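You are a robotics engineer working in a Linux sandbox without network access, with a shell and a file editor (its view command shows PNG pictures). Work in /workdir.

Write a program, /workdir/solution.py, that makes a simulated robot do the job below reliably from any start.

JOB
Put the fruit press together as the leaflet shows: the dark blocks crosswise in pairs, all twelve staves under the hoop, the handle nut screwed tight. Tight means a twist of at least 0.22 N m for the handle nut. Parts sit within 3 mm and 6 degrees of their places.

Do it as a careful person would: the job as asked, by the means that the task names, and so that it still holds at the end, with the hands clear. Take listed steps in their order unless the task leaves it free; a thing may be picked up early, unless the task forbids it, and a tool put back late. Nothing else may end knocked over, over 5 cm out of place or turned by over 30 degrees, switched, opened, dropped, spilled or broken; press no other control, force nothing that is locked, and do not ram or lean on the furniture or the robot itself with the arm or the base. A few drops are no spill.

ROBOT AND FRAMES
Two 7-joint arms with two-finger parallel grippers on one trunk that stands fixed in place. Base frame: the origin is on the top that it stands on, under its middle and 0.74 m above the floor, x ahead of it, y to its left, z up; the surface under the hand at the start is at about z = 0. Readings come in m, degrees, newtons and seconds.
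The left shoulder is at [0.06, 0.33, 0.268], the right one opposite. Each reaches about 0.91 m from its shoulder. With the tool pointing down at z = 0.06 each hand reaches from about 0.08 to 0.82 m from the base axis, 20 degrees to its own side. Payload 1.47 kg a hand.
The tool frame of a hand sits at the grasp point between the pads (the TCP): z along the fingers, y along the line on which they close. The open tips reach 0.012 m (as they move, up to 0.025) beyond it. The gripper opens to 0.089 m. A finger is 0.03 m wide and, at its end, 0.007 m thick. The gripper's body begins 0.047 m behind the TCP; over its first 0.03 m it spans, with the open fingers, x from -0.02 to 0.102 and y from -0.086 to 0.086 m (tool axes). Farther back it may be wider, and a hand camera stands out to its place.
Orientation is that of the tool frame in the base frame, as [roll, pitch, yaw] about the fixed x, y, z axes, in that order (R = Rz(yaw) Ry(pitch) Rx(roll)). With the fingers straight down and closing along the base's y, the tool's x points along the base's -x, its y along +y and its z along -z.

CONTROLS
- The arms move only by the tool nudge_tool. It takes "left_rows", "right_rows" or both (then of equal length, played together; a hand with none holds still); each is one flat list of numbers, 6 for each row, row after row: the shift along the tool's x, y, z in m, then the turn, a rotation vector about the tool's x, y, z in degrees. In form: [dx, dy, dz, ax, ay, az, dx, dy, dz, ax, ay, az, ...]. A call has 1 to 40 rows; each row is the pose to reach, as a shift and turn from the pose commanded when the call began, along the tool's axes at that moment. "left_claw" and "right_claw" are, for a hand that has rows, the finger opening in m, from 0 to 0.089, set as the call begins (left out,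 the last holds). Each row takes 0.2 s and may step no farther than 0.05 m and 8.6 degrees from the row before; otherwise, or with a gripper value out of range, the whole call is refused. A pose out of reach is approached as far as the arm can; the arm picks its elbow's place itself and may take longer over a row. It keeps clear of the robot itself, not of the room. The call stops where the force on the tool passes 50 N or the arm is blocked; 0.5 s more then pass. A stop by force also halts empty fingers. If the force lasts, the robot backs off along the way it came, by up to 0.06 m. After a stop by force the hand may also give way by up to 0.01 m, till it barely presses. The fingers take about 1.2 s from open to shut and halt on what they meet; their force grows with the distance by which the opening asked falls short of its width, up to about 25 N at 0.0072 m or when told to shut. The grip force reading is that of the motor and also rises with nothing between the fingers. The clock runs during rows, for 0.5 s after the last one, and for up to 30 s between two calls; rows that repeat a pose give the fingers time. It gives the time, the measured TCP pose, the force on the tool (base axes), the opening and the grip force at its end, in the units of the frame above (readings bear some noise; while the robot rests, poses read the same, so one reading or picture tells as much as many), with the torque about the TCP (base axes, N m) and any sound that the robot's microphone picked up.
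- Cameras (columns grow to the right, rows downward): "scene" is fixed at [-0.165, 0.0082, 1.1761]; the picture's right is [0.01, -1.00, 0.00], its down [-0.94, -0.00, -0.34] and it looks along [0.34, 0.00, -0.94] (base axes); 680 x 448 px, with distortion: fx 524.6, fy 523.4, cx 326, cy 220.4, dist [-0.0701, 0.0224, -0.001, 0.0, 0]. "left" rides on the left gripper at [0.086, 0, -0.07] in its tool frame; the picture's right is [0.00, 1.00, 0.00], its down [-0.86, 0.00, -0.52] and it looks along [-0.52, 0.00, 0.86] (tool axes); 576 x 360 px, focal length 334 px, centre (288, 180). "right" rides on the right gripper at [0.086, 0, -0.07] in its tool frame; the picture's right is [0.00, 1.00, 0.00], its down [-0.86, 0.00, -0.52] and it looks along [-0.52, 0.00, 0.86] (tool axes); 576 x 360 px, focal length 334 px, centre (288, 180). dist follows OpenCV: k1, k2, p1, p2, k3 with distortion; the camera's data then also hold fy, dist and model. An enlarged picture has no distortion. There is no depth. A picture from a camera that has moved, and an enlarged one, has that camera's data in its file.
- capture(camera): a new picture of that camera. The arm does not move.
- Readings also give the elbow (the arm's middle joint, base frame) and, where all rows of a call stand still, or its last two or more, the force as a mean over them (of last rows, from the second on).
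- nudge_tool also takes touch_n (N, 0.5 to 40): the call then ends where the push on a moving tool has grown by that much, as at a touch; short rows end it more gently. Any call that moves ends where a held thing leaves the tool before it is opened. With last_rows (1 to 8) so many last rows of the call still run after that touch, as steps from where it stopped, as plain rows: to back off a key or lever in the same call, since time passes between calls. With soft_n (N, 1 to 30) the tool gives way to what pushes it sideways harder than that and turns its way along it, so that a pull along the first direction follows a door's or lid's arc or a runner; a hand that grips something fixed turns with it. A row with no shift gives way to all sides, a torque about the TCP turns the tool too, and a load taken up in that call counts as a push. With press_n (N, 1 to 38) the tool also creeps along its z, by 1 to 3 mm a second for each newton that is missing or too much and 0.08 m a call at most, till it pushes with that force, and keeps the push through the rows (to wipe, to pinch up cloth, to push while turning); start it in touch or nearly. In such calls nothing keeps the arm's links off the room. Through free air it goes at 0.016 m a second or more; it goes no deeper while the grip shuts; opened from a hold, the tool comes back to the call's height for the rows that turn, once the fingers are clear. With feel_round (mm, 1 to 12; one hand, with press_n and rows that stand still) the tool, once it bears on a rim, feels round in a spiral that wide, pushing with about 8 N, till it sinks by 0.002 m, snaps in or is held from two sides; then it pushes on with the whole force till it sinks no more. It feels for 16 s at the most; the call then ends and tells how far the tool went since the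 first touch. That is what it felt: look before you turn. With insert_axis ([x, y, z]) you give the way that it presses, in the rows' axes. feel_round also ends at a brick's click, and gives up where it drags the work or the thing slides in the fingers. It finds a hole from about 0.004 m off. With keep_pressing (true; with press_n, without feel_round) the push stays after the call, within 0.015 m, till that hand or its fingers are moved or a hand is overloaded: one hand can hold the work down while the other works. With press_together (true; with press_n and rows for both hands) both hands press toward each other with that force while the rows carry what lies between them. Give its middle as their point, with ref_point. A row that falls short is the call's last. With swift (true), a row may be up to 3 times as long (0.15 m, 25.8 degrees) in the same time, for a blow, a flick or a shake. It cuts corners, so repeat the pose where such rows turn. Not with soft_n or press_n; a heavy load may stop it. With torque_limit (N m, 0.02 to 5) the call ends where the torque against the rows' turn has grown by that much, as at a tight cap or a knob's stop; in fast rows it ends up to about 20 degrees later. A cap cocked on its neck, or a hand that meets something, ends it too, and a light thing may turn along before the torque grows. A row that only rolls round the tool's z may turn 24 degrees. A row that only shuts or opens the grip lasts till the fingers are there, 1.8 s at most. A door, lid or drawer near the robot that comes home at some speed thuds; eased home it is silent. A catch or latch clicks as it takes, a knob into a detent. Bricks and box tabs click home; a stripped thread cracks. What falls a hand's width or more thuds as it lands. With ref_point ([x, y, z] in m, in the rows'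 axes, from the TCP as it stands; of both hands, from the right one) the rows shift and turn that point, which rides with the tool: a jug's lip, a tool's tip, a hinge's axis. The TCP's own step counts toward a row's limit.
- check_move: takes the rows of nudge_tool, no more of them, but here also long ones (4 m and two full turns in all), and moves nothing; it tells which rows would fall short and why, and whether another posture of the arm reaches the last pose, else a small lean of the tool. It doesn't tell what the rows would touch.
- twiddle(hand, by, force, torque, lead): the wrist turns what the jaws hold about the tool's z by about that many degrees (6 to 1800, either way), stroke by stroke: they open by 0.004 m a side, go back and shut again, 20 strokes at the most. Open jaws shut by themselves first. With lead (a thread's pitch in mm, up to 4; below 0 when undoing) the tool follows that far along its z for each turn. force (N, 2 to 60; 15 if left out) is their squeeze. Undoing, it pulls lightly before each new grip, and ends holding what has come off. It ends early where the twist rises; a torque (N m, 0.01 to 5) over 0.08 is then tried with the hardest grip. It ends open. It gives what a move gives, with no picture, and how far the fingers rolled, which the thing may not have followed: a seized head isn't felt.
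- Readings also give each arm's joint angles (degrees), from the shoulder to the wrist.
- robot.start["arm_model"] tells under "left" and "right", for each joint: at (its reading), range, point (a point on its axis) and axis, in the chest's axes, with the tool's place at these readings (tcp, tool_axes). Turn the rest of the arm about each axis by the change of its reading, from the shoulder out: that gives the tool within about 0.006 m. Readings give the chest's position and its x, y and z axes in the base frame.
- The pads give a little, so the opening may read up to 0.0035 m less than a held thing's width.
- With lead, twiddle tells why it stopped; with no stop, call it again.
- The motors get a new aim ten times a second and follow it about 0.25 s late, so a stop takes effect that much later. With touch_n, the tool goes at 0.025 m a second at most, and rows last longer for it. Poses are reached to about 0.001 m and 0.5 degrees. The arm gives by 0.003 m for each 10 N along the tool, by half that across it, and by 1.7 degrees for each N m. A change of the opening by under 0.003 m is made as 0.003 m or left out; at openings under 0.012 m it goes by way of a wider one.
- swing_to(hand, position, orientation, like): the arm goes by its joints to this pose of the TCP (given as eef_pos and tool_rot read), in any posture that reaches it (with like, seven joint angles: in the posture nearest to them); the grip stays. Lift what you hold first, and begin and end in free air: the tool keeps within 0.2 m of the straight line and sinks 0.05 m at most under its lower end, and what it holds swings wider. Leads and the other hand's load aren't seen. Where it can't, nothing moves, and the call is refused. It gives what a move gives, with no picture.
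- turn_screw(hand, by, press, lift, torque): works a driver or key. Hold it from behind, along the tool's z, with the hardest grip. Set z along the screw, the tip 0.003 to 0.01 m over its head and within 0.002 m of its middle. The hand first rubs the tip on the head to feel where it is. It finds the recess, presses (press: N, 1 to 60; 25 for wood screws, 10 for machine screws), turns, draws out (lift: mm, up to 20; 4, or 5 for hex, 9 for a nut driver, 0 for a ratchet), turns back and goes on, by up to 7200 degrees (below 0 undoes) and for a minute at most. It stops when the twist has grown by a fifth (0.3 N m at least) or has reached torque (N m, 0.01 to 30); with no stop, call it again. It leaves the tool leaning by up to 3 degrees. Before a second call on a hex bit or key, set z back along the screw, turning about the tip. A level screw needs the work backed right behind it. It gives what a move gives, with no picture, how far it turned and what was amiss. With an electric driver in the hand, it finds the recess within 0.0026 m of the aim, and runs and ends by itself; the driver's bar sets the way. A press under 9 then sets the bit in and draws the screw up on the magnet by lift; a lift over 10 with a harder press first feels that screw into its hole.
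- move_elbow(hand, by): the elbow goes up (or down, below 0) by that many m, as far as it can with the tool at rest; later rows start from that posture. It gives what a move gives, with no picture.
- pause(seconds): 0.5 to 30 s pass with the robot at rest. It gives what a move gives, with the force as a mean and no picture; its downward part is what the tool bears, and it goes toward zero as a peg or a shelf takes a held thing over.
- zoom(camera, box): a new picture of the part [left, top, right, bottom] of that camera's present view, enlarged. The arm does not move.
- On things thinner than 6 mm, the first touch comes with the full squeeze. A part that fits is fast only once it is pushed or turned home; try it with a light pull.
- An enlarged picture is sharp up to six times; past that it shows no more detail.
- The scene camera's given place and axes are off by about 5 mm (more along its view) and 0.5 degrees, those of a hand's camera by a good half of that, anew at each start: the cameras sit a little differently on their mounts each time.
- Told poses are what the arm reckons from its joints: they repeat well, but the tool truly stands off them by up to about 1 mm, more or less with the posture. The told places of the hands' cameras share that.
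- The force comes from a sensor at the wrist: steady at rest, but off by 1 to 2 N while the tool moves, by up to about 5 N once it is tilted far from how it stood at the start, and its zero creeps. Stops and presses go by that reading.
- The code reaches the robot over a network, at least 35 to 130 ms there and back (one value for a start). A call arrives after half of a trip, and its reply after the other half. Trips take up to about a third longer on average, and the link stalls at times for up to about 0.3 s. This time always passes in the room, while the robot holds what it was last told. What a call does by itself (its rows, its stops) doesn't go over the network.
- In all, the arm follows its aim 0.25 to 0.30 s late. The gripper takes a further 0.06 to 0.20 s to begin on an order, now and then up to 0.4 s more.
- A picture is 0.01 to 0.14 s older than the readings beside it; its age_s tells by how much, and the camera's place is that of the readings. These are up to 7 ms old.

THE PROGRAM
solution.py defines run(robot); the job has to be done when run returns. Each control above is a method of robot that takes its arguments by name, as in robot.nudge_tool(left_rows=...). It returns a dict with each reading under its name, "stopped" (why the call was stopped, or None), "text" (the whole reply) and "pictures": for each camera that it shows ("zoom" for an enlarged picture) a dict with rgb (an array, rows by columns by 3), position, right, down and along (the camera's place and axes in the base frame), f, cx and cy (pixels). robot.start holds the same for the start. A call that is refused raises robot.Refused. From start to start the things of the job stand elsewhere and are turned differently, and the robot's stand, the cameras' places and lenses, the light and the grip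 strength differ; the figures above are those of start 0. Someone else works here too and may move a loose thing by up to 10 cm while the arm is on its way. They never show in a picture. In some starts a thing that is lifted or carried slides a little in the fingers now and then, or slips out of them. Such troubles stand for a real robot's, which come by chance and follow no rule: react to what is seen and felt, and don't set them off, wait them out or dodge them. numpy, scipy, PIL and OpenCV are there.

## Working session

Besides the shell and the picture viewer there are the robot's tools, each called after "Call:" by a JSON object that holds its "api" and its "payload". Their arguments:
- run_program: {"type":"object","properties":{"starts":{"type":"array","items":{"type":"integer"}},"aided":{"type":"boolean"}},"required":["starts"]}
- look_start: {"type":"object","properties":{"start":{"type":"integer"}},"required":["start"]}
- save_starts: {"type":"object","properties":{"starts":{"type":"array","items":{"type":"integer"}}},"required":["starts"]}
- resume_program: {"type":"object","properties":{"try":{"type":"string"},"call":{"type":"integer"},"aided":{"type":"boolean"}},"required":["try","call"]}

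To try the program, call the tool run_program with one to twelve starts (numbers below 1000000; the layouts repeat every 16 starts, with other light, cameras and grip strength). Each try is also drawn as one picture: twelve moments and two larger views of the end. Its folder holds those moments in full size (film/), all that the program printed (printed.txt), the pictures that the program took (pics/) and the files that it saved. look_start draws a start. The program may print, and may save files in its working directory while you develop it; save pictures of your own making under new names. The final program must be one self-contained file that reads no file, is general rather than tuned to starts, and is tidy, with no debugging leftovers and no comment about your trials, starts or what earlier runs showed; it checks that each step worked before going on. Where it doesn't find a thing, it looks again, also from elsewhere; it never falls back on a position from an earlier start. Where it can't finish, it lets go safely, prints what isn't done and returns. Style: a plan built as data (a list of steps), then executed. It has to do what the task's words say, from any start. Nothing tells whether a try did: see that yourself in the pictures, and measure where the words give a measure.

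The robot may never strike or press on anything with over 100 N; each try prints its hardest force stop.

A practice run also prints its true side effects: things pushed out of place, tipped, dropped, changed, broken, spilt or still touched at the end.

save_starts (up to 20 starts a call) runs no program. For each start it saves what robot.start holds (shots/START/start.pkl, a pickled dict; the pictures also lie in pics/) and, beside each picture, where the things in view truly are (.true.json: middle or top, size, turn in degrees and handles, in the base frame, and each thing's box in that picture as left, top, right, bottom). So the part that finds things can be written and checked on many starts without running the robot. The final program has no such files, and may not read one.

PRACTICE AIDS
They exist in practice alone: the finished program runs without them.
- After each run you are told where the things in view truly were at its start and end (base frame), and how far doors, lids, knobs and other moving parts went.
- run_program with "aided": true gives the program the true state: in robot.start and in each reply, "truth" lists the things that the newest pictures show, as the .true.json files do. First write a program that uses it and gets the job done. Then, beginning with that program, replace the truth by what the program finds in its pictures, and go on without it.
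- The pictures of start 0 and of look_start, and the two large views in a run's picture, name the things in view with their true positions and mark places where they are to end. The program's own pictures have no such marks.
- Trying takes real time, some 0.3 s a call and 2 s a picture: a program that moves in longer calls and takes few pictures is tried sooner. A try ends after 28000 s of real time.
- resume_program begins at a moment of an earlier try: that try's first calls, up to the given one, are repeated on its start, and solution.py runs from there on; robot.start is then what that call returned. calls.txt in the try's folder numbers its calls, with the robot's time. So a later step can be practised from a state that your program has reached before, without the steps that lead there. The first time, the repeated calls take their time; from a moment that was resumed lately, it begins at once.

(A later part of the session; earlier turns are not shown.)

```bash
cd /workdir && cat src/70_work*
```

```text
# ---------------------------------------------------------------- handling the parts

Grip = namedtuple("Grip", "pose width approach release")
Choice = namedtuple("Choice", "cost hand thing grip source goal")
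IN_FINGERS = np.array((0.0004, 0.0003, 0.0006, 0.3, 0.5, 0.3))
PIVOTS = range(-12, 13, 4)
PAN_IN_PLACE = (0.002, 0.002, 0.0005, 0.15, 0.15, 0.5)
ON_SEAT = (0.002, 0.002, 0.0015, 0.5, 0.5, 2)
ON_SPINDLE = (0.001, 0.001, 0.002, 0.2, 0.2, 5)
OVER_PRESS = 0.17
OVER_TABLE = 0.12
ATTEMPTS = 12
STROKE = 160
TIGHT = 0.4


def grip(tips, width, approach, release, heading=0.0, lean=0.0, corner=0.0):
    """A grip in a part's frame, with the finger tips (or a point aside from their middle) at a place."""
    pose = shift(*tips) @ pointing_down(heading, lean) @ shift(corner, 0, -tip_reach(width))
    return Grip(pose, width, approach, release)


GRIPS = {
    DISC: [grip((0, 0, DISC_THICKNESS + 0.0015), 0.028, 0.05, 0.042, lean=lean, corner=0.016) for lean in (40, 47)],
    BLOCK: [grip((0, 0, 0.008), 0.074, WIDE_OPEN, WIDE_OPEN, lean=lean) for lean in (12, -12)]
    + [grip((x, 0, 0.003), 0.074, WIDE_OPEN, WIDE_OPEN, lean=lean, corner=0.016 * np.sign(lean))
       for lean, x in ((28, 0.007), (-30, -0.007), (45, 0))],
    COLLAR: [grip((0, 0, 0.0112), 0.030, 0.052, 0.044)]
    + [grip((x, 0, 0.0112), 0.030, 0.052, 0.044, lean=lean, corner=0.016) for lean, x in ((30, 0.001), (45, 0))],
    STAVE: [grip((0, 0, STAVE_LENGTH - 0.026), 0.010, 0.03, 0.02, heading=90)],
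    HOOP: [grip((0.069, 0, 0.004), 0.020, 0.042, 0.03, heading=heading) for heading in (90, -90)],
    NUT: [grip((0, 0, 0.012), 0.030, 0.046, 0.042, heading=90)]}
TURNING_GRIP = grip((0, 0, 0.018), 0.030, 0.046, 0.044, heading=90)
# The nut is set down on its rim, as the fingers reach below it, and tips upright when they leave.
NUT_ON_RIM = shift(0.0135) @ turn(y=14) @ shift(-0.0135)
# Grips that bring a part to a better spot or set it upright, each list with the pose in which they leave it.
SHIFTS = {
    BLOCK: [(np.eye(4), [
        *[grip((0, y, 0.004), 0.022, 0.044, 0.04, 90, lean, 0.016 * np.sign(lean))
          for y in (0, -0.02, 0.02) for lean in (0, 25, -30, 45, -15)],
        grip((0.0053, 0, 0.0167), 0.074, WIDE_OPEN, WIDE_OPEN, lean=55),
        grip((-0.0037, 0, 0.0183), 0.074, WIDE_OPEN, WIDE_OPEN, lean=-35)])],
    STAVE: [(np.eye(4), [
        *[grip((0.0035, 0, 0.075), 0.028, 0.048, 0.046, lean=lean, corner=0.016) for lean in (-45, -36)],
        grip((0.0035, 0, 0.075), 0.028, 0.048, 0.046, 180, 56, -0.016),
        grip((0, 0.010, 0.07), 0.010, 0.03, 0.03, 90, -45, 0.016)])],
    NUT: [(NUT_ON_RIM, [
        grip((0.0071, 0, 0.0174), 0.030, 0.046, 0.044, lean=-45, corner=0.016),
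        grip((0.0071, 0, 0.0129), 0.030, 0.046, 0.044, lean=-36, corner=0.016),
        grip((0.0065, 0, 0.0210), 0.030, 0.046, 0.044, 180, 54, -0.016)]),
        (RESTS[NUT][0], [
            *[grip((0.012, 0, 0.021), 0.030, 0.046, 0.044, heading, lean, corner) for heading, lean, corner in (
                (0, -90, 0.013), (180, 90, -0.013), (0, -115, 0), (180, 115, 0))],
            *[Grip(shift(z=HUB_HEIGHT / 2) @ turn(y=-90) @ grip((0, 0, -0.011), HUB_HEIGHT, 0, 0, heading, lean, 0.016 * np.sign(lean)).pose,
                   HUB_HEIGHT, 0.062, 0.06) for heading in (90, -90) for lean in (0, 30, -30)]])]}


def turned_about(spot, rest=np.eye(4)):
    return [spot @ turn(z=angle) @ rest for angle in range(0, 360, 45)]


def find_in_fingers(thing, view, others, pivots):
    """The pose of a held part. It counts as having sunk or pivoted only where its edges across the fingers show that."""
    def fit(pose, freedom):
        return refit(Thing(thing.shape, pose), [view], freedom * IN_FINGERS, (0.002, 0.001, 0.0006), others, view.tool).pose

    def worth(pose):
        outline = view.outline(Thing(thing.shape, pose), others)
        weights = 0.03 + (outline.directions @ view.tool[:3, 1]) ** 2
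        contrasts = view.nearest_edges(outline, 0.002 / view.pixel_size(thing.middle)).contrasts if len(weights) else []
        x, _, z, _, angle, _ = twist_of(inverse(view.tool) @ pose @ inverse(thing.pose) @ view.tool)
        return weights @ contrasts / (weights.sum() + 1) - 0.03 * np.sqrt(abs(angle) / 2) - 0.05 * np.sqrt(np.hypot(x, z) / 0.004)

    depth = thing.skin[:, 2].max() - view.fingers.skin[:, 2].min()
    best = max((fit(raised(thing.pose, -sunk), 1) for sunk in np.arange(-0.003, max(depth, 0.003), 0.003)), key=worth)
    pivoted = [fit(raised(view.tool @ turn(y=angle) @ inverse(view.tool) @ best, -sunk), 3)
               for angle in pivots for sunk in (-0.003, 0, 0.003)]
    return max([best] + pivoted, key=worth)


class Worker:
    """Takes parts up and puts them in their places."""

    def __init__(self, robot):
        self.rig = Rig(robot)
        self.room = Room(self.rig)
        self.choice = None
        self.setbacks = Counter()

    def approach(self, hand, start, pose, opening, spare=()):
        """The route by which the tool comes straight from start to a pose and rises again, if there is room for it."""
        rig, balls = self.rig, gripper_balls(opening)
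        way = [pose + (start - pose) * part for part in (0, 0.25, 0.6, 1)] + [raised(pose, 0.03)]
        if tilt_of(pose) < 120 or any(rig.hand_gap(stop, opening, spare) < 0 for stop in way):
            return None
        route = rig.route(hand, [start, pose, raised(pose, 0.1)], self.room.parking[rig.other(hand)].posture)
        gap = min(thing.gaps(carry(pose, balls[:, :3]), balls[:, 3]).min() for thing in rig.things if thing not in spare)
        return route and route._replace(cost=route.cost + 30 * max(0, 0.015 - gap))

    def route_to_take(self, hand, thing, hold, source):
        pose = source @ hold.pose
        return self.approach(hand, pose @ shift(z=-0.09), pose, hold.approach, [thing])

    def route_to_put(self, hand, thing, hold, goal, over):
        pose = goal @ hold.pose
        return self.approach(hand, raised(pose, over - goal[2, 3]), pose, hold.release, [thing])

    def choose(self, things, grips, goals, over):
        """The cheapest choice of hand, part, grip and goal, or None; the part comes down from the height over."""
        def best(options):
            return min(((route.cost + extra, *rest) for route, extra, *rest in options if route),
                       key=lambda option: option[0], default=None)

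        choices = []
        for (rank, hold), hand in product(enumerate(grips), HANDS):
            extra = 0.1 * rank + 0.4 * (hand != self.room.at_work)
            if all(choice.cost > extra + 0.5 for choice in choices):
                start = best((self.route_to_take(hand, thing, hold, pose), self.setbacks[hand, thing, id(hold)], thing, pose)
                             for thing in things for pose in alike(thing.shape, thing.pose))
                end = start and best((self.route_to_put(hand, start[1], hold, goal, over), 0, goal) for goal in goals)
                if end:
                    choices.append(Choice(start[0] + end[0] + extra, hand, start[1], hold, start[2], end[1]))
        return min(choices, key=lambda choice: choice.cost, default=None)

    def examine(self, hand, thing):
        """Look at a thing from where the hand is and correct its pose."""
        group = self.room.group_of(thing)
        whole = joined(group)
        view = self.rig.picture(hand, whole.middle, whole.shape.radius + 0.015)
        up, rolls = np.abs(whole.pose[2, :3]), thing.shape is NUT
        spread = np.r_[0.003 - 0.0027 * up, 0.3 + 2.7 * up + (0, 0, 5 * rolls)]
        match = best_fit(whole, [view], spread, FROM_NEAR, self.rig.in_sight(*group), whole.pose)
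        note("examine", thing.shape.name, show(inverse(whole.pose) @ match.pose), np.round(match[1:], 2))
        if not believable(match, share=0.2, colour=0.4):
            raise Trouble(f"the {thing.shape.name} is not where it was")
        self.room.move_group(group, match.pose)

    def close_on(self, hand, thing, hold):
        width = self.rig.claw(hand, 0)
        if not -0.005 < width - hold.width < 0.003:
            raise Trouble(f"the fingers missed the {thing.shape.name}")
        return width

    def pick(self, choice):
        rig, hand, thing, hold = self.rig, choice.hand, choice.thing, choice.grip
        self.choice, thing.pose = choice, choice.source
        self.room.call_on(hand)
        if abs(rig.opening(hand) - hold.approach) > 0.004:
            rig.claw(hand, hold.approach)
        rig.travel(self.route_to_take(hand, thing, hold, thing.pose))
        self.examine(hand, thing)
        pose = thing.pose @ hold.pose
        rig.glide(hand, pose @ shift(z=-0.045))
        rig.glide(hand, pose, step=0.005, touch_n=8)
        self.examine(hand, thing)
        width = self.close_on(hand, thing, hold)
        in_hand = inverse(rig.pose(hand)) @ thing.pose
        rig.load[hand] = Load(thing, shift(y=(inverse(hold.pose) - in_hand)[1, 3]) @ in_hand, width)
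        rig.things.remove(thing)
        rig.glide(hand, raised(pose, 0.025), step=0.008)
        rig.glide(hand, raised(pose, 0.13))

    def look_at_load(self, hand):
        """See how the held part sits in the fingers. Against the press, a pivot of a plain piece of wood can't be told."""
        rig, load = self.rig, self.rig.load[hand]
        view, thing = rig.picture(hand), load.thing
        pivots = () if thing.shape in (STAVE, BLOCK) and self.room.in_pan(thing) else PIVOTS
        thing.pose = find_in_fingers(thing, view, rig.things, pivots)
        note("in hand", show(inverse(view.tool @ load.in_hand) @ thing.pose), np.round(judge(thing, [view], rig.things)[1:], 2), off(thing))
        rig.load[hand] = load._replace(in_hand=inverse(view.tool) @ thing.pose)
        return view

    def pan_in(self, view):
        """The pan's pose as this view has it, or None if it doesn't show there. Under the hoop its spindle shows best."""
        room = self.room
        shape, least = (SPINDLE, 0.72) if any(thing.shape is HOOP for thing in room.seated) else (PAN, 0.48)
        match = refit(Thing(shape, room.pan.pose), [view], PAN_IN_PLACE, (0.003, 0.002, 0.001, 0.001), self.rig.in_sight(room.pan))
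        note("pan", show(inverse(room.pan.pose) @ match.pose), np.round(match[1:], 2))
        if match.edges < least or match.share < 0.05:
            return None
        room.move_pan(levelled(match.pose))
        return match.pose

    def aim(self, choice, seat):
        """From over the press, where the held part's seat is. The disc and the nut are held aside for that."""
        rig, room, hand, thing = self.rig, self.room, choice.hand, choice.thing
        for _ in range(2):
            room.call_on(hand)
            route = self.route_to_put(hand, thing, choice.grip, room.pan.pose @ seat, OVER_PRESS)
            rig.travel(route)
            if thing.shape in (DISC, NUT):
                across = route.poses[0][:3, 1]
                rig.glide(hand, shift(*0.045 * np.cross(across, (0, 0, 1)) + 0.02 * across) @ route.poses[0])
            view = self.look_at_load(hand)
            if judge(thing, [view], rig.things).edges < 0.55:
                raise Trouble(f"the {thing.shape.name} has turned in the fingers")
            pan = self.pan_in(view)
            if pan is not None:
                return pan @ seat
            room.seek_press(hand)
        raise Trouble("the pan does not show")

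    def lower(self, hand, goal, clear):
        """Let the held part down to a pose by touch, and tell whether it got there. Above the height clear it should meet nothing."""
        def tool_at(height):
            return raised(goal, height - goal[2, 3]) @ inverse(rig.load[hand].in_hand)

        def short():
            return rig.load[hand].thing.pose[2, 3] - goal[2, 3]

        rig = self.rig
        if rig.slide(hand, tool_at(clear), step=0.005, touch_n=4):
            self.look_at_load(hand)
            if rig.slide(hand, tool_at(clear), step=0.003, touch_n=4):
                return False
        rig.settle(hand, tool_at(clear))
        for step, push in ((0.004, 5), (0.002, 7), (0.002, 9)):
            rig.slide(hand, tool_at(goal[2, 3] - 0.005), step=step, touch_n=push)
            note("lower", show(inverse(goal) @ rig.load[hand].thing.pose), rig.force(hand))
            if short() > 0.003:
                self.look_at_load(hand)
            if short() < 0.003:
                break
        return short() < 0.004

    def let_go(self, hand, opening):
        rig, load = self.rig, self.rig.load[hand]
        load.thing.pose, rig.load[hand] = rig.pose(hand) @ load.in_hand, None
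        rig.things.append(load.thing)
        rig.claw(hand, opening)

    def rise(self, hand, height=0.17):
        """Go straight up till the whole gripper, with what it holds, is at least that high."""
        rig, load = self.rig, self.rig.load[hand]
        points = [carry(rig.pose(hand), gripper_balls(rig.opening(hand))[:, :3])]
        points += [load.thing.skin] if load else []
        lowest = np.vstack(points)[:, 2].min()
        if lowest < height:
            rig.slide(hand, raised(rig.pose(hand), height - lowest))

    def set_down(self, choice):
        """Put the held part on the table. The nut is let down from its rim by drawing the fingers aside."""
        rig, hand, hold, goal = self.rig, choice.hand, choice.grip, choice.goal
        rig.travel(self.route_to_put(hand, choice.thing, hold, goal, OVER_TABLE))
        self.look_at_load(hand)
        self.lower(hand, goal, goal[2, 3] + 0.012)
        self.let_go(hand, hold.release)
        choice.thing.pose = goal
        if choice.thing.shape is NUT and 5 < tilt_of(goal) < 30:
            choice.thing.pose = levelled(goal)
            rig.slide(hand, shift(*levelled(goal)[:3, :3] @ (-0.016, 0, 0.002)) @ rig.pose(hand), step=0.002)
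        rig.slide(hand, rig.pose(hand) @ shift(z=-0.04), step=0.01)
        self.rise(hand)

    def leads_on(self, thing, pose):
        """Whether a part that is left in a pose can be taken from there, for the press or to be set upright."""
        grips = GRIPS[thing.shape] if tilt_of(pose) < 30 else SHIFTS[thing.shape][0][1]
        pose = levelled(pose) if tilt_of(pose) < 30 else pose
        return any(self.route_to_take(hand, thing, hold, source)
                   for hold in grips for source in alike(thing.shape, pose) for hand in HANDS)

    def shift_part(self, things):
        """Bring one of the things to a free spot and, if that can be done, upright."""
        shape = things[0].shape
        for (rest, grips), thing in product(SHIFTS.get(shape, []) + [(np.eye(4), GRIPS[shape])], things):
            if any(self.route_to_take(hand, thing, hold, pose) for hold in grips for pose in alike(shape, thing.pose) for hand in HANDS):
                for spot in self.room.free_spots(thing):
                    goals = [goal for goal in turned_about(spot, rest) if self.leads_on(thing, goal)]
                    choice = self.choose([thing], grips, goals, OVER_TABLE)
                    if choice:
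                        note("== shift", shape.name, choice.hand, round(choice.cost, 2), [hold is choice.grip for hold in grips].index(True))
                        self.pick(choice)
                        return self.set_down(choice)
        raise Trouble(f"no hand can get at the {shape.name}")

    def insert(self, choice, seat, mouth):
        """Put the held part on its seat in the press; it first meets something at the height mouth."""
        rig, hand, thing = self.rig, choice.hand, choice.thing
        goal = self.aim(choice, seat)
        rig.settle(hand, raised(goal, OVER_PRESS - 0.003 - goal[2, 3]) @ inverse(rig.load[hand].in_hand))
        if not self.lower(hand, goal, mouth + 0.005):
            raise Trouble(f"the {thing.shape.name} does not go down to its seat")
        self.let_go(hand, choice.grip.release)
        thing.pose = self.room.pan.pose @ seat
        self.rise(hand)

    def check_seat(self, hand, thing, seat):
        """Make sure that a part lies on its seat, with a closer look if the first leaves a doubt."""
        rig, room = self.rig, self.room
        for closer in (False, True):
            view = room.look(hand, thing.middle, 0.26, elevations=(65, 80), radius=0.11) if closer else rig.picture(hand)
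            pan = self.pan_in(view)
            goal = (room.pan.pose if pan is None else pan) @ seat
            match = refit(Thing(thing.shape, goal), [view], ON_SEAT, FROM_NEAR, rig.in_sight(thing))
            miss = twist_of(inverse(goal) @ match.pose)
            note("placed", show(pose_of(miss)), np.round(match[1:], 2), off(thing, goal))
            if believable(match, share=0.15) and np.linalg.norm(miss[:3]) < 0.002 + 0.0004 * closer and np.linalg.norm(miss[3:]) < 4:
                thing.pose, room.seated[thing] = room.pan.pose @ seat, seat
                return
        thing.pose = match.pose if believable(match, share=0.15) else thing.pose
        raise Trouble(f"the {thing.shape.name} is off its seat")

    def free_hand(self):
        """Put what the hand still holds on the table, and get the hand out from among the things."""
        rig, choice = self.rig, self.choice
        hand, thing = choice.hand, choice.thing
        if rig.load[hand]:
            self.rise(hand)
            goals = [choice.goal] if choice.goal[2, 3] < FLOOR / 2 + 0.005 else []
            goals += [goal for spot in self.room.free_spots(thing) for goal in turned_about(spot)]
            handy = (goal for goal in goals if self.route_to_put(hand, thing, choice.grip, goal, OVER_TABLE) and self.leads_on(thing, goal))
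            self.set_down(choice._replace(goal=next(handy, choice.source)))
        elif rig.opening(hand) < choice.grip.release - 0.004:
            rig.claw(hand, choice.grip.release)
        self.rise(hand)

    def persist(self, work, *arguments):
        """Do a piece of work till it tells that it is done; after trouble, find the part again first."""
        lost, last = False, "it took too many moves"
        for _ in range(ATTEMPTS):
            try:
                if lost:
                    self.free_hand()
                    self.room.seek(self.choice.hand, self.choice.thing, [self.choice.source, self.choice.goal])
                    lost = False
                if work(*arguments):
                    return
            except Trouble as trouble:
                note("TROUBLE", trouble)
                lost, last = self.choice is not None, trouble
                if lost:
                    self.setbacks[self.choice.hand, self.choice.thing, id(self.choice.grip)] += 0.4
        raise Trouble(last)

    def try_to_fit(self, shape, seats, mouth):
        room = self.room
        taken = [seat[:3, 3] for thing, seat in room.seated.items() if thing.shape is shape]
        free = [seat for seat in seats if all(np.linalg.norm(seat[:3, 3] - place) > 0.005 for place in taken)]
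        goals = [room.pan.pose @ seat @ turn(z=angle) for seat in free
                 for angle in range(0, 360, 30 if shape is NUT else shape.period or 30)]
        things = [thing for thing in room.loose(shape) if room.in_pan(thing)] or room.loose(shape)
        self.choice = None
        choice = self.choose(things, GRIPS[shape], goals, OVER_PRESS)
        if choice is None:
            self.shift_part(things)
            return False
        note("==", shape.name, choice.hand, round(choice.cost, 2), [hold is choice.grip for hold in GRIPS[shape]].index(True))
        seat = inverse(room.pan.pose) @ choice.goal
        self.pick(choice)
        self.insert(choice, seat, mouth)
        self.check_seat(choice.hand, choice.thing, seat)
        return True

    def fit(self, shape, seats, mouth):
        """Put one part of a shape on a free one of the seats."""
        self.persist(self.try_to_fit, shape, seats, mouth)

    def look_at_nut(self, hand, nut):
        """Find how high the nut stands on the spindle and where its handle points, and give that height."""
        rig, room = self.rig, self.room
        view = rig.picture(hand)
        match = max((refit(Thing(NUT, nut.pose @ turn(z=angle)), [view], ON_SPINDLE, FROM_NEAR, rig.in_sight(nut))
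                     for angle in range(0, 180, 10)), key=merit)
        note("nut", show(inverse(nut.pose) @ match.pose), np.round(match[1:], 2), round(match.pose[2, 3], 4))
        if not believable(match, colour=0.4):
            raise Trouble("the nut does not show on the spindle")
        room.seated[nut] = shift(z=match.pose[2, 3]) @ turn(z=heading_of(match.pose) - heading_of(room.pan.pose))
        room.move_pan(shift(*match.pose[:2, 3]) @ turn(z=heading_of(room.pan.pose)))
        return match.pose[2, 3]

    def turn_nut(self, hand, nut, angle):
        """Grip the nut anew and turn it clockwise by an angle, or till it resists. Give the twist that it then bears."""
        def roll(angles, **options):
            rows = [(0.0, 0.0, 0.0, 0.0, 0.0, part) for part in angles]
            return rig.command("nudge_tool", **{hand + "_rows": np.ravel(rows).tolist()}, **options)

        rig, hold = self.rig, TURNING_GRIP
        starts = [pose @ hold.pose for pose in alike(NUT, nut.pose)]
        route = cheapest(rig.route(hand, [raised(start, 0.055)] + [start @ turn(z=part) for part in spaced(0, angle, 45)])
                         for start in starts)
        rig.travel(route)
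        rig.glide(hand, route.poses[1], step=0.005, touch_n=8)
        unloaded = rig.state[hand + "_torque"][2]
        self.close_on(hand, nut, hold)
        twist = 0.0
        if roll([*spaced(0, angle, 6), angle], press_n=4, torque_limit=TIGHT)["stopped"] and angle > 0:
            for _ in range(15):
                twist = roll([1, 2, 2, 2, 2])[hand + "_torque"][2] - unloaded
                note("twist", round(twist, 2))
                if twist > TIGHT:
                    break
        note("stroke", rig.force(hand), rig.posture(hand)[6])
        self.room.seated[nut] = shift(z=-THREAD_PITCH * angle / 360 * (twist == 0)) @ self.room.seated[nut]
        self.room.move_pan(self.room.pan.pose)
        rig.claw(hand, hold.release)
        rig.glide(hand, raised(rig.pose(hand), 0.055))
        return twist

    def try_to_tighten(self, height):
        """A nut that binds above that height is eased back before it is turned on."""
        hand, nut, twist = self.choice.hand, self.choice.thing, 0.0
        for _ in range(20):
            if self.look_at_nut(hand, nut) < height + 0.004 and twist > TIGHT:
                print(f"The handle nut is down and bore a twist of {twist:.2f} N m.")
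                return True
            twist = self.turn_nut(hand, nut, -STROKE if twist > TIGHT else STROKE)
        raise Trouble("the nut does not come tight")

    def tighten(self, height):
        """Screw the nut, which was just put on, down to a height."""
        self.persist(self.try_to_tighten, height)

    def take_stock(self):
        self.room.take_stock()

    def stand_clear(self):
        for route in self.room.parking.values():
            self.rig.travel(route)

    def give_up(self):
        """Leave nothing in the fingers and the hands clear, as far as that can be done."""
        def lay_down():
            for hand, load in self.rig.load.items():
                if load:
                    self.rig.slide(hand, raised(self.rig.pose(hand), -self.rig.pose(hand)[2, 3]), touch_n=5)
                    self.let_go(hand, self.choice.grip.release)
                    self.rise(hand)

        for remedy in (self.free_hand, lay_down, self.stand_clear)[0 if self.choice else 2:]:
            try:
                remedy()
            except Trouble as trouble:
                print(f"While letting go: {trouble}.")
```

```bash
cd /workdir && cat src/80_plan* && cat dev/note.py dev/state.py dev/p_r.py dev/rec.py dev/mk.sh dev/resume.sh dev/lib.py dev/ed.py
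```

```text
# ---------------------------------------------------------------- the job

Step = namedtuple("Step", "text action arguments")


def build_plan():
    """The steps in the leaflet's order. Seats are poses in the pan's frame, whose x points along the spout."""
    def fit(text, shape, seats, mouth):
        return [Step(text if len(seats) == 1 else f"{text} ({count} of {len(seats)})", Worker.fit, (shape, seats, mouth))
                for count in range(1, len(seats) + 1)]

    def pair(heading, height):
        return [turn(z=heading) @ shift(side * BLOCK_OFFSET, 0, height) for side in (-1, 1)]

    lower_pair = FLOOR + DISC_THICKNESS
    upper_pair = lower_pair + BLOCK_HEIGHT
    collar = upper_pair + BLOCK_HEIGHT
    slots = [turn(z=angle) @ shift(SLOT_RADIUS, 0, FLOOR) for angle in range(0, 360, 30)]
    stave_tops = FLOOR + STAVE_LENGTH
    return [
        Step("find the pan and the parts", Worker.take_stock, ()),
        *fit("put the oak disc on the spindle", DISC, [shift(z=FLOOR)], SPINDLE_TOP),
        *fit("lay a dark block on the disc", BLOCK, pair(0, lower_pair), lower_pair + 0.01),
        *fit("lay a dark block crosswise on the first pair", BLOCK, pair(90, upper_pair), upper_pair + 0.01),
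        *fit("put the red collar on the spindle", COLLAR, [shift(z=collar)], SPINDLE_TOP),
        *fit("stand a stave in its slot", STAVE, slots, RIB_TOP + 0.0015),
        *fit("put the hoop over the staves", HOOP, [shift(z=stave_tops - HOOP_DEPTH)], stave_tops + 0.002),
        *fit("set the handle nut on the spindle", NUT, [shift(z=THREAD_START)], SPINDLE_TOP),
        Step("screw the handle nut tight", Worker.tighten, (collar + COLLAR_HEIGHT,)),
        Step("take the hands clear", Worker.stand_clear, ())]


def run(robot):
    worker, plan = Worker(robot), build_plan()
    for index, step in enumerate(plan):
        note("STEP", index, step.text, checkpoint(worker, index))
        try:
            step.action(worker, *step.arguments)
        except Trouble as trouble:
            print(f"Could not {step.text}: {trouble}.")
            worker.give_up()
            print("Not done: " + "; ".join(left.text for left in plan[index:]) + ".")
            return
    print("The press is put together.")
def note(*a):
    line=f"[{getattr(globals().get('REC'),'n',0)+globals().get('N0',0)}] "+' '.join(map(str,a))
    if 'REC' not in globals() or a[0]=='TROUBLE' or str(a[0]).startswith('== shift'): print(line)
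    if 'REC' in globals():
        with open('notes.txt','a') as f: f.write(line+'\n')
def show(p):
    t=twist_of(p); return '('+' '.join(f'{v*1000:.1f}' for v in t[:3])+' | '+' '.join(f'{v:.1f}' for v in t[3:])+')'
def off(thing,pose=None):
    tr=getattr(globals().get('REC'),'truth',None)
    if not tr: return ''
    pose=thing.pose if pose is None else pose;m=carry(pose,thing.shape.middle)
    key={'collar':'plate','disc':'disc','nut':'nut','hoop':'hoop','block':'block','stave':'oak stave','pan':'pan','rack':'rack'}[thing.shape.name]
    c=[t for t in tr if key in t['name'] and 'centre' in t]
    if not c: return 'T?'
    t=min(c,key=lambda t:np.linalg.norm(m-t['centre']));d=pose[:3,:3].T@(m-t['centre'])*1000
    return 'T[%.1f %.1f %.1f tilt %s/%.0f]'%(*d,t.get('tilt'),min(tilt_of(pose),180-tilt_of(pose)))
import pickle as _pk
_SH={s.name:s for s in (PAN,DISC,BLOCK,COLLAR,STAVE,HOOP,NUT,RACK,LEAFLET,UNSEEN,CAMERA_POLE)}
def save_state(w,step):
    rig,room=w.rig,w.room
    st={k:v for k,v in rig.robot.start.items() if k in('arm_model','chest position')} if not hasattr(rig,'_st') else rig._st
    d=dict(step=step,st=st,things=[(t.shape.name,t.pose,room.seated.get(t)) for t in rig.things],err=rig.camera_error,tc=rig.table_colour,side=rig.side_wall,far=rig.far_wall,at=room.at_work,park={h:tuple(r) for h,r in room.parking.items()})
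    _pk.dump(d,open(f'state_{step:02d}_{REC.n+globals().get("N0",0)}.pkl','wb'))
def checkpoint(w,step):
    if step: save_state(w,step)
    return round(w.rig.state['clock'])
def load_state(robot,d):
    robot.start=dict(robot.start,**d['st']);robot.start['pictures']={h:dict(rgb=np.zeros((360,576,3)),f=334.,cx=288.,cy=180.) for h in HANDS}
    w=_Worker(robot);rig=w.rig;room=w.room;rig._st=d['st'];rig.things[:]=[]
    for n,p,s in d['things']:
        rig.things.append(Thing(_SH[n],p))
        if s is not None: room.seated[rig.things[-1]]=s
    room.pan=[t for t in rig.things if t.shape is PAN][0];rig.camera_error=d['err'];rig.table_colour=d['tc'];rig.side_wall=d['side'];rig.far_wall=d['far'];room.at_work=d['at']
    room.parking={h:Route(*r) for h,r in d['park'].items()}
    for t in room.seated:
        if t.shape is NUT: w.choice=Choice(0,room.at_work,t,GRIPS[NUT][0],t.pose,t.pose)
    return w
_Worker=Worker
def run(robot):
    w=load_state(robot,STATE);plan=build_plan()
    for k in range(STATE['step'],globals().get('UPTO',len(plan))):
        note('STEP',k,plan[k].text,checkpoint(w,k));plan[k].action(w,*plan[k].arguments)


# ---- development only: record every call
import pickle as _pk, time as _time, traceback as _tb
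class _Rec:
    def __init__(s, r):
        s._r = r; s.start = r.start; s.Refused = r.Refused; s.n = 0; s.truth = None; s.f = open('calls.pkl', 'wb'); s._dump('start', {}, r.start)
    def _dump(s, name, k, rep):
        if isinstance(rep, dict):
            rep = dict(rep)
            if rep.get('pictures'):
                rep['pictures'] = {c: {a: (cv2.imencode('.png', b)[1].tobytes() if a == 'rgb' else b) for a, b in p.items()} for c, p in rep['pictures'].items()}
        _pk.dump((name, k, rep), s.f); s.f.flush()
    def __getattr__(s, name):
        def call(**k):
            try: rep = getattr(s._r, name)(**k)
            except s._r.Refused as e:
                s._dump(name, k, str(e)); raise
            s.n += 1; s._dump(name, k, rep); s.truth = rep.get('truth'); return rep
        return call
_run = run
def run(robot):
    global REC
    np.set_printoptions(precision=4, suppress=True, linewidth=200)
    REC = _Rec(robot); t = _time.time(); c = _time.process_time()
    try: _run(REC)
    except Exception: print(_tb.format_exc()[-1500:])
    print('calls', REC.n, 'real', round(_time.time() - t), 'cpu', round(_time.process_time() - c))
#!/bin/bash
# usage: mk.sh files... (relative to /workdir)
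cd /workdir; cat "$@" > solution.py; python3 -m py_compile solution.py
#!/bin/bash
# usage: resume.sh state.pkl files...
cd /workdir; st=$1; shift
python3 - "$st" > tmp/st.py <<'P'
import sys,base64
print("import pickle as _pk,base64 as _b\nSTATE=_pk.loads(_b.b64decode(%r))\nN0=%s"%(base64.b64encode(open(sys.argv[1],'rb').read()),sys.argv[1][:-4].split('_')[-1]))
P
cat "$@" tmp/st.py > solution.py; python3 -m py_compile solution.py
"""offline helpers: load the sources, replay records"""
import pickle,glob,sys,time,os,json
import numpy as np, cv2
np.set_printoptions(precision=4,suppress=True,linewidth=200)
def source(ns,upto='99'):
    for f in sorted(glob.glob('/workdir/src/*.py')):
        if os.path.basename(f)[:2]<=upto: exec(compile(open(f).read(),f,'exec'),ns)
def record(run):
    out=[];f=open(run+'/calls.pkl','rb')
    while True:
        try: out.append(pickle.load(f))
        except EOFError: return out
def decode(rep):
    if isinstance(rep,dict) and rep.get('pictures'):
        rep=dict(rep);rep['pictures']={c:{a:(cv2.imdecode(np.frombuffer(b,np.uint8),1) if a=='rgb' else b) for a,b in p.items()} for c,p in rep['pictures'].items()}
    return rep
class Stub:
    class Refused(Exception): pass
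    def __init__(s,start): s.start=start
def views_of(ns,run,start=True):
    rec=record(run);rig=ns['Rig'](Stub(decode(rec[0][2])));vs=[]
    if start: vs=[ns['View'](rig,h,rig.robot.start['pictures'][h]) for h in('left','right')]
    for v in vs: v.n=0
    for n,(name,k,rep) in enumerate(rec[1:],1):
        if not isinstance(rep,dict): continue
        if 'left_eef_pos' in rep: rig.state=rep
        if name in('capture','zoom'):
            vs.append(ns['View'](rig,k['camera'],decode(rep)['pictures']['zoom' if name=='zoom' else k['camera']]));vs[-1].n=n
    return rig,vs
def truth(layout): return json.load(open(f'/workdir/shots/{layout%16}/pics/000_scene.true.json'))['things']
def draw(view,things,others=(),sc=1,label=''):
    im=cv2.resize(np.clip(view.rgb[:,:,::-1],0,255).astype(np.uint8),None,fx=sc,fy=sc,interpolation=cv2.INTER_CUBIC)
    for t in things:
        o=view.outline(t,others)
        for u in (view.project(o.points)+.5)*sc:
            if 0<=u[0]<im.shape[1]-1 and 0<=u[1]<im.shape[0]-1: im[int(u[1]),int(u[0])]=(0,255,0); im[int(u[1]),int(u[0])+1]=(0,255,0)
    cv2.putText(im,label,(4,14),0,.5,(0,255,255),1)
    return im
def sheet(ims,cols,out='/workdir/tmp/a.png'):
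    ims=list(ims)
    while len(ims)%cols: ims.append(ims[0]*0)
    cv2.imwrite(out,np.vstack([np.hstack(ims[i:i+cols]) for i in range(0,len(ims),cols)]))
class End(BaseException): pass
class Replay:
    """gives the recorded replies in their order"""
    class Refused(Exception): pass
    def __init__(s,run,upto=10**9):
        s.rec=record(run);s.start=decode(s.rec[0][2]);s.i=0;s.n=0;s.upto=upto
    def __getattr__(s,name):
        def call(**k):
            s.i+=1
            if s.i>=len(s.rec) or s.n>=s.upto or s.rec[s.i][0]!=name:
                print('replay ends at',s.n,'asked',name,'had',s.rec[s.i][0] if s.i<len(s.rec) else None); raise End
            if isinstance(s.rec[s.i][2],str): raise s.Refused(s.rec[s.i][2])
            s.n+=1; return decode(s.rec[s.i][2])
        return call
def calls(run,a=0,b=10**9):
    n=0
    for name,k,rep in record(run)[1:]:
        n+=isinstance(rep,dict)
        if not a<=n<=b: continue
        if isinstance(rep,str): print(n,name,'REFUSED',rep);continue
        h=k.get('hand') or k.get('camera') or ('left' if 'left_rows' in k else 'right')
        o={a:b for a,b in k.items() if not a.endswith('rows') and a not in('position','orientation','like','hand','camera')}
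        if h+'_eef_pos' in rep and name not in('capture','zoom'): print(n,name[:5],h[0],o or '',rep[h+'_eef_pos'],rep[h+'_tool_rot'],'F',rep[h+'_contact_force'],'w',rep[h+'_opening'],rep['clock'],rep['stopped'] or '')
        else: print(n,name,h[0])
class Fake:
    """kinematic stand-in"""
    class Refused(Exception): pass
    def __init__(s,ns,L):
        s.ns=ns;s.start=pickle.load(open(f'/workdir/shots/{L}/start.pkl','rb'));s.st=dict(s.start);s.n=0
    def swing_to(s,hand,position,orientation,like):
        s.st=dict(s.st);s.st[hand+'_eef_pos']=position;s.st[hand+'_tool_rot']=orientation;s.st[hand+'_joint angles']=like;s.n+=1;return s.st
    def nudge_tool(s,**k):
        from scipy.spatial.transform import Rotation as R
        s.st=dict(s.st);s.n+=1
        for h in('left','right'):
            if h+'_rows' in k:
                p0=s.rig.pose(h);q=s.rig.posture(h)[None]
                for row in np.reshape(k[h+'_rows'],(-1,6)):
                    p=p0@s.ns['pose_of'](row);q,ok=s.rig.arms[h].solve(p,q)
                s.st[h+'_eef_pos']=p[:3,3].tolist();s.st[h+'_tool_rot']=R.from_matrix(p[:3,:3]).as_euler('xyz',degrees=True).tolist();s.st[h+'_joint angles']=q[0].tolist()
                if h+'_claw' in k: s.st[h+'_opening']=k[h+'_claw']
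        return s.st
def fake_room(ns,L):
    f=Fake(ns,L);rig=ns['Rig'](f);f.rig=rig;room=ns['Room'](rig);d=pickle.load(open(f'/workdir/tmp/room{L}.pkl','rb'))
    sh={ns[k].name:ns[k] for k in'PAN DISC BLOCK COLLAR STAVE HOOP NUT RACK LEAFLET UNSEEN CAMERA_POLE'.split()}
    rig.things[:]=[ns['Thing'](sh[n],p) for n,p in d['things']];rig.side_wall=d['side'];rig.far_wall=d['far']
    room.pan=[t for t in rig.things if t.shape is ns['PAN']][0];room.find_parking()
    return rig,room
def state_of(run,n=10**9):
    fs=sorted((int(f[:-4].split('_')[-1]),f) for f in glob.glob(run+'/state_*.pkl'))
    fs=[f for k,f in fs if k<=n] or [fs[0][1]]
    return pickle.load(open(fs[-1],'rb'))
def shapes(ns): return {ns[k].name:ns[k] for k in'PAN DISC BLOCK COLLAR STAVE HOOP NUT RACK LEAFLET UNSEEN CAMERA_POLE'.split()}
def true_pose(ns,t,tool=None):
    """pose of an upright truth thing"""
    return ns['shift'](*t['centre'])@ns['turn'](z=t['yaw'])@ns['shift'](z=-t['size'][2]/2)
def held_views(ns,run):
    """(n, view, shape name, nominal in-hand pose by truth at the grip, truth entry, things)"""
    rec=record(run);rig=ns['Rig'](Stub(decode(rec[0][2])));d=state_of(run);rig.camera_error=d['err'];rig.table_colour=d['tc']
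    n=0;held={};sh=shapes(ns);last=None
    for name,k,rep in rec[1:]:
        if not isinstance(rep,dict): continue
        n+=1
        if 'left_eef_pos' in rep: rig.state=rep
        for h in('left','right'):
            if h+'_claw' in k:
                held.pop(h,None)
                if k[h+'_claw']==0 and last:
                    tool=rig.pose(h);c=[t for t in last if t['name'] in('oak stave','dark press block')]
                    t=min(c,key=lambda t:np.linalg.norm(tool[:3,3]-t['centre']),default=None)
                    if t and np.linalg.norm(tool[:3,3]-t['centre'])<.06 and min(abs(rig.opening(h)-.01),abs(rig.opening(h)-.074))<.002:
                        p=true_pose(ns,t)
                        if t['name']!='oak stave' and t['size'][0]>t['size'][1]: p=p@ns['turn'](z=90)
                        held[h]=(t['name'],np.linalg.inv(tool)@p)
        if name in('capture','zoom'):
            last=rep.get('truth');h=k['camera']
            if h in held and last:
                v=ns['View'](rig,h,decode(rep)['pictures']['zoom' if name=='zoom' else h]);v.n=n
                t=min([t for t in last if t['name']==held[h][0]],key=lambda t:np.linalg.norm(v.tool[:3,3]-t['centre']),default=None)
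                if t and np.linalg.norm(v.tool[:3,3]-t['centre'])<.08:
                    things=[ns['Thing'](sh[a],p) for a,p,s in state_of(run,n)['things'] if s is not None or a=='pan']
                    yield n,v,held[h][0].split()[-1],held[h][1],t,things
def scene_at(ns,run,n):
    """rig, room and the views of a run, with the things as the last checkpoint before call n had them"""
    rig,vs=views_of(ns,run,False);d=state_of(run,n);sh=shapes(ns);room=ns['Room'](rig);rig.things[:]=[]
    for a,p,s in d['things']:
        rig.things.append(ns['Thing'](sh[a],p))
        if s is not None: room.seated[rig.things[-1]]=s
    room.pan=[t for t in rig.things if t.shape is ns['PAN']][0];rig.camera_error=d['err'];rig.table_colour=d['tc'];rig.side_wall=d['side'];rig.far_wall=d['far']
    return rig,room,{v.n:v for v in vs}
def sub(f,a,b,n=1):
    import glob
    f=glob.glob('/workdir/src/'+f+'*')[0]
    s=open(f).read(); assert s.count(a)>=1,(f,a); assert n==0 or s.count(a)==n,(f,a,s.count(a)); open(f,'w').write(s.replace(a,b))
def between(f,a,b,new):
    import glob
    f=glob.glob('/workdir/src/'+f+'*')[0];s=open(f).read();assert s.count(a)==1,(a,s.count(a));i=s.index(a);j=s.index(b,i) if b else len(s);open(f,'w').write(s[:i]+new+s[j:])
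```

```bash
cd /workdir && ls runs | tr '\n' ' '; cat dev/events.py; cat dev/t_plan.py; nproc; free -g
```

```text
002_start1 003_start12 004_start12 005_start1 006_start1 008_start16 008_start20 008_start26 008_start28 009_start17 009_start18 009_start19 009_start21 009_start22 009_start23 009_start24 009_start25 009_start27 009_start29 009_start30 009_start31 010_start33 010_start39 011_start33 011_start39 012_start33 012_start39 013_start33 014_start39 015_start39 016_start39 017_start39 018_start39 019_start39 020_start39 021_start40 021_start41 021_start43 021_start44 022_start41 022_start44 023_start45 023_start46 023_start47 023_start48 023_start49 023_start50 """slips and odd forces in the records of runs"""
import sys;sys.path.insert(0,'/workdir/dev')
from lib import *
for run in sys.argv[1:]:
    if not os.path.exists(run+'/calls.pkl'): continue
    n=0;grips=0;since={}
    for name,k,rep in record(run)[1:]:
        if not isinstance(rep,dict): continue
        n+=1
        for h in('left','right'):
            if k.get(h+'_claw',1)==0: grips+=1;since[h]=(n,rep['clock'],rep[h+'_opening'])
            elif h+'_claw' in k: since.pop(h,None)
            elif h in since and h+'_opening' in rep:
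                if 'left the tool' in (rep.get('stopped') or '') or rep[h+'_opening']<since[h][2]-.002:
                    print(run,n,name,'grip',grips,'calls after grip',n-since[h][0],'t',round(rep['clock']-since[h][1],1),'w',since[h][2],rep[h+'_opening'],rep[h+'_eef_pos'],(rep['stopped'] or '')[:50]);since.pop(h)
    print(run,'grips',grips)
"""the whole plan on a kinematic stand-in, with the parts' places disturbed"""
import sys;sys.path.insert(0,'/workdir/dev')
from lib import *
LOG=[]
def note(*a):
    if a[0] in('TROUBLE','== shift'): LOG.append(' '.join(map(str,a)))
    if a[0]=='==': LOG.append(f'{a[1][0]}{a[2][0]}{a[3]:.1f}/{a[4]}')
show=off=lambda *a:''
source(globals())
class W(Worker):
    def examine(s,h,t): pass
    def close_on(s,h,t,hold): return s.rig.claw(h,hold.width)
    def look_at_load(s,h): pass
    def aim(s,c,seat):
        r=s.route_to_put(c.hand,c.thing,c.grip,s.room.pan.pose@seat,OVER_PRESS);s.rig.travel(r);return s.room.pan.pose@seat
    def lower(s,h,goal,clear): s.rig.slide(h,goal@inverse(s.rig.load[h].in_hand));return True
    def check_seat(s,h,t,seat): s.room.seated[t]=seat
    def try_to_tighten(s,height):
        for k in range(4):
            n=s.choice.thing;s.turn_nut(s.choice.hand,n,STROKE);s.room.seated[n]=s.room.seated[n]@turn(z=-47);s.room.move_pan(s.room.pan.pose)
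        return True
Room.seek=lambda *a:None
Fake.nudge_tool=(lambda f:lambda s,**k:dict(f(s,**k),stopped=None))(Fake.nudge_tool)
Fake.swing_to=(lambda f:lambda s,**k:dict(f(s,**k),stopped=None))(Fake.swing_to)
def trial(L,seed,move):
    rng=np.random.default_rng(seed);rig,room=fake_room(globals(),L);w=W.__new__(W);w.rig,w.room,w.choice,w.setbacks=rig,room,None,Counter()
    for t in rig.things:
        if t.shape is LEAFLET and seed: t.pose=t.pose@shift(*rng.uniform(-.005,.005,2))
        if t.shape in(DISC,BLOCK,COLLAR,HOOP,NUT) and move:
            for _ in range(50):
                d=rng.uniform(-move,move,2);p=shift(*t.middle[:2])@shift(*d)@turn(z=rng.uniform(-40,40))@shift(*-t.middle[:2])@t.pose;sk=carry(p,t.shape.skin)
                if np.linalg.norm(d)<move and all(o.gaps(sk,0).min()>.012 for o in rig.things if o is not t) and min(np.linalg.norm(sk[:,:2]-a.shoulder[:2],axis=1).min() for a in rig.arms.values())>.09 and sk[:,1].min()>rig.side_wall+.02 and sk[:,0].min()>0: t.pose=p;break
    LOG.clear();t0=time.time();res='ok'
    for st in build_plan()[1:]:
        try: getattr(w,st.action.__name__)(*st.arguments)
        except Trouble as e:
            res=f'FAIL {st.text}: {e} '+str([(t.middle[:2].round(3),round(heading_of(t.pose))) for t in room.loose(st.arguments[0])] if st.action.__name__=='fit' else '');pickle.dump([(t.shape.name,t.pose,room.seated.get(t)) for t in rig.things],open(f'tmp/fail_{L}_{seed}.pkl','wb'));break
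    out=[];[out.append(x) for x in LOG if not out or out[-1]!=x]
    print(L,seed,res,round(time.time()-t0),'|',' '.join(f'[{x}]' if ' ' in x else x for x in out if not (x[0]=='s' and ' ' not in x and float(x[2:5])<1.5)),flush=True)
if __name__=='__main__':
    for L in eval(sys.argv[1]): trial(L,int(sys.argv[2]),float(sys.argv[3]))
2
               total        used        free      shared  buff/cache   available
Mem:               3           0           3           0           0           3
Swap:              0           0           0
```

```bash
cd /workdir && grep -h TROUBLE runs/02[0-3]*/notes.txt | sed 's/^\[[0-9]*\] //' | cut -c1-70 | sort | uniq -c | sort -rn; cat dev/c.py dev/pics.py
```

```text
     25 TROUBLE could not find the nut again
     11 TROUBLE could not find the collar again
      7 TROUBLE the nut is not where it was
      3 TROUBLE the pan does not show
      2 TROUBLE the block is not where it was
      2 TROUBLE swing_to was refused: it found no way there; nothing moved
      1 TROUBLE the nut slipped out of the fingers
      1 TROUBLE the disc is not where it was
      1 TROUBLE the collar slipped out of the fingers
      1 TROUBLE could not find the pan again
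"""usage: c.py run a b : calls and notes"""
import sys;sys.path.insert(0,'/workdir/dev')
from lib import *
import io,contextlib,re
run=sys.argv[1];run=run if run.startswith('runs') else glob.glob(f'runs/*{run}')[-1];a,b=int(sys.argv[2]),int(sys.argv[3])
f=io.StringIO()
with contextlib.redirect_stdout(f): calls(run,a,b)
L=[(int(l.split()[0]),0,l) for l in f.getvalue().splitlines()]
L+=[(int(l[1:l.index(']')]),1,'     '+l[l.index(']')+1:].strip()) for l in open(run+'/notes.txt') if l[0]=='[' and a<=int(l[1:l.index(']')])<=b]
last=None;cnt=0
for n,k,l in sorted(L,key=lambda x:x[:2]):
    l=l.replace('stopped in row','STOP row').replace('the force on the tool changed by as much as was asked','touch').split('; the commanded')[0]
    l=l.replace(', ',' ').replace("'",'')[:190]
    if l==last: cnt+=1;continue
    if cnt: print('   x',cnt+1)
    cnt=0;last=l;print(l)
"""usage: pics.py run cols n1 n2 ... : montage of the pictures of those calls"""
import sys;sys.path.insert(0,'/workdir/dev')
from lib import *
run=sys.argv[1];cols=int(sys.argv[2]);want=list(map(int,sys.argv[3:]));ims={};n=0
for name,k,rep in record(run)[1:]:
    if not isinstance(rep,dict): continue
    n+=1
    if n in want and name in('capture','zoom'):
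        im=decode(rep)['pictures']['zoom' if name=='zoom' else k['camera']]['rgb'][:,:,::-1].copy();im=cv2.resize(im,(576,360));cv2.putText(im,str(n),(4,16),0,.55,(0,255,255),1);ims[n]=im
sheet([ims[n] for n in want if n in ims],cols)
```

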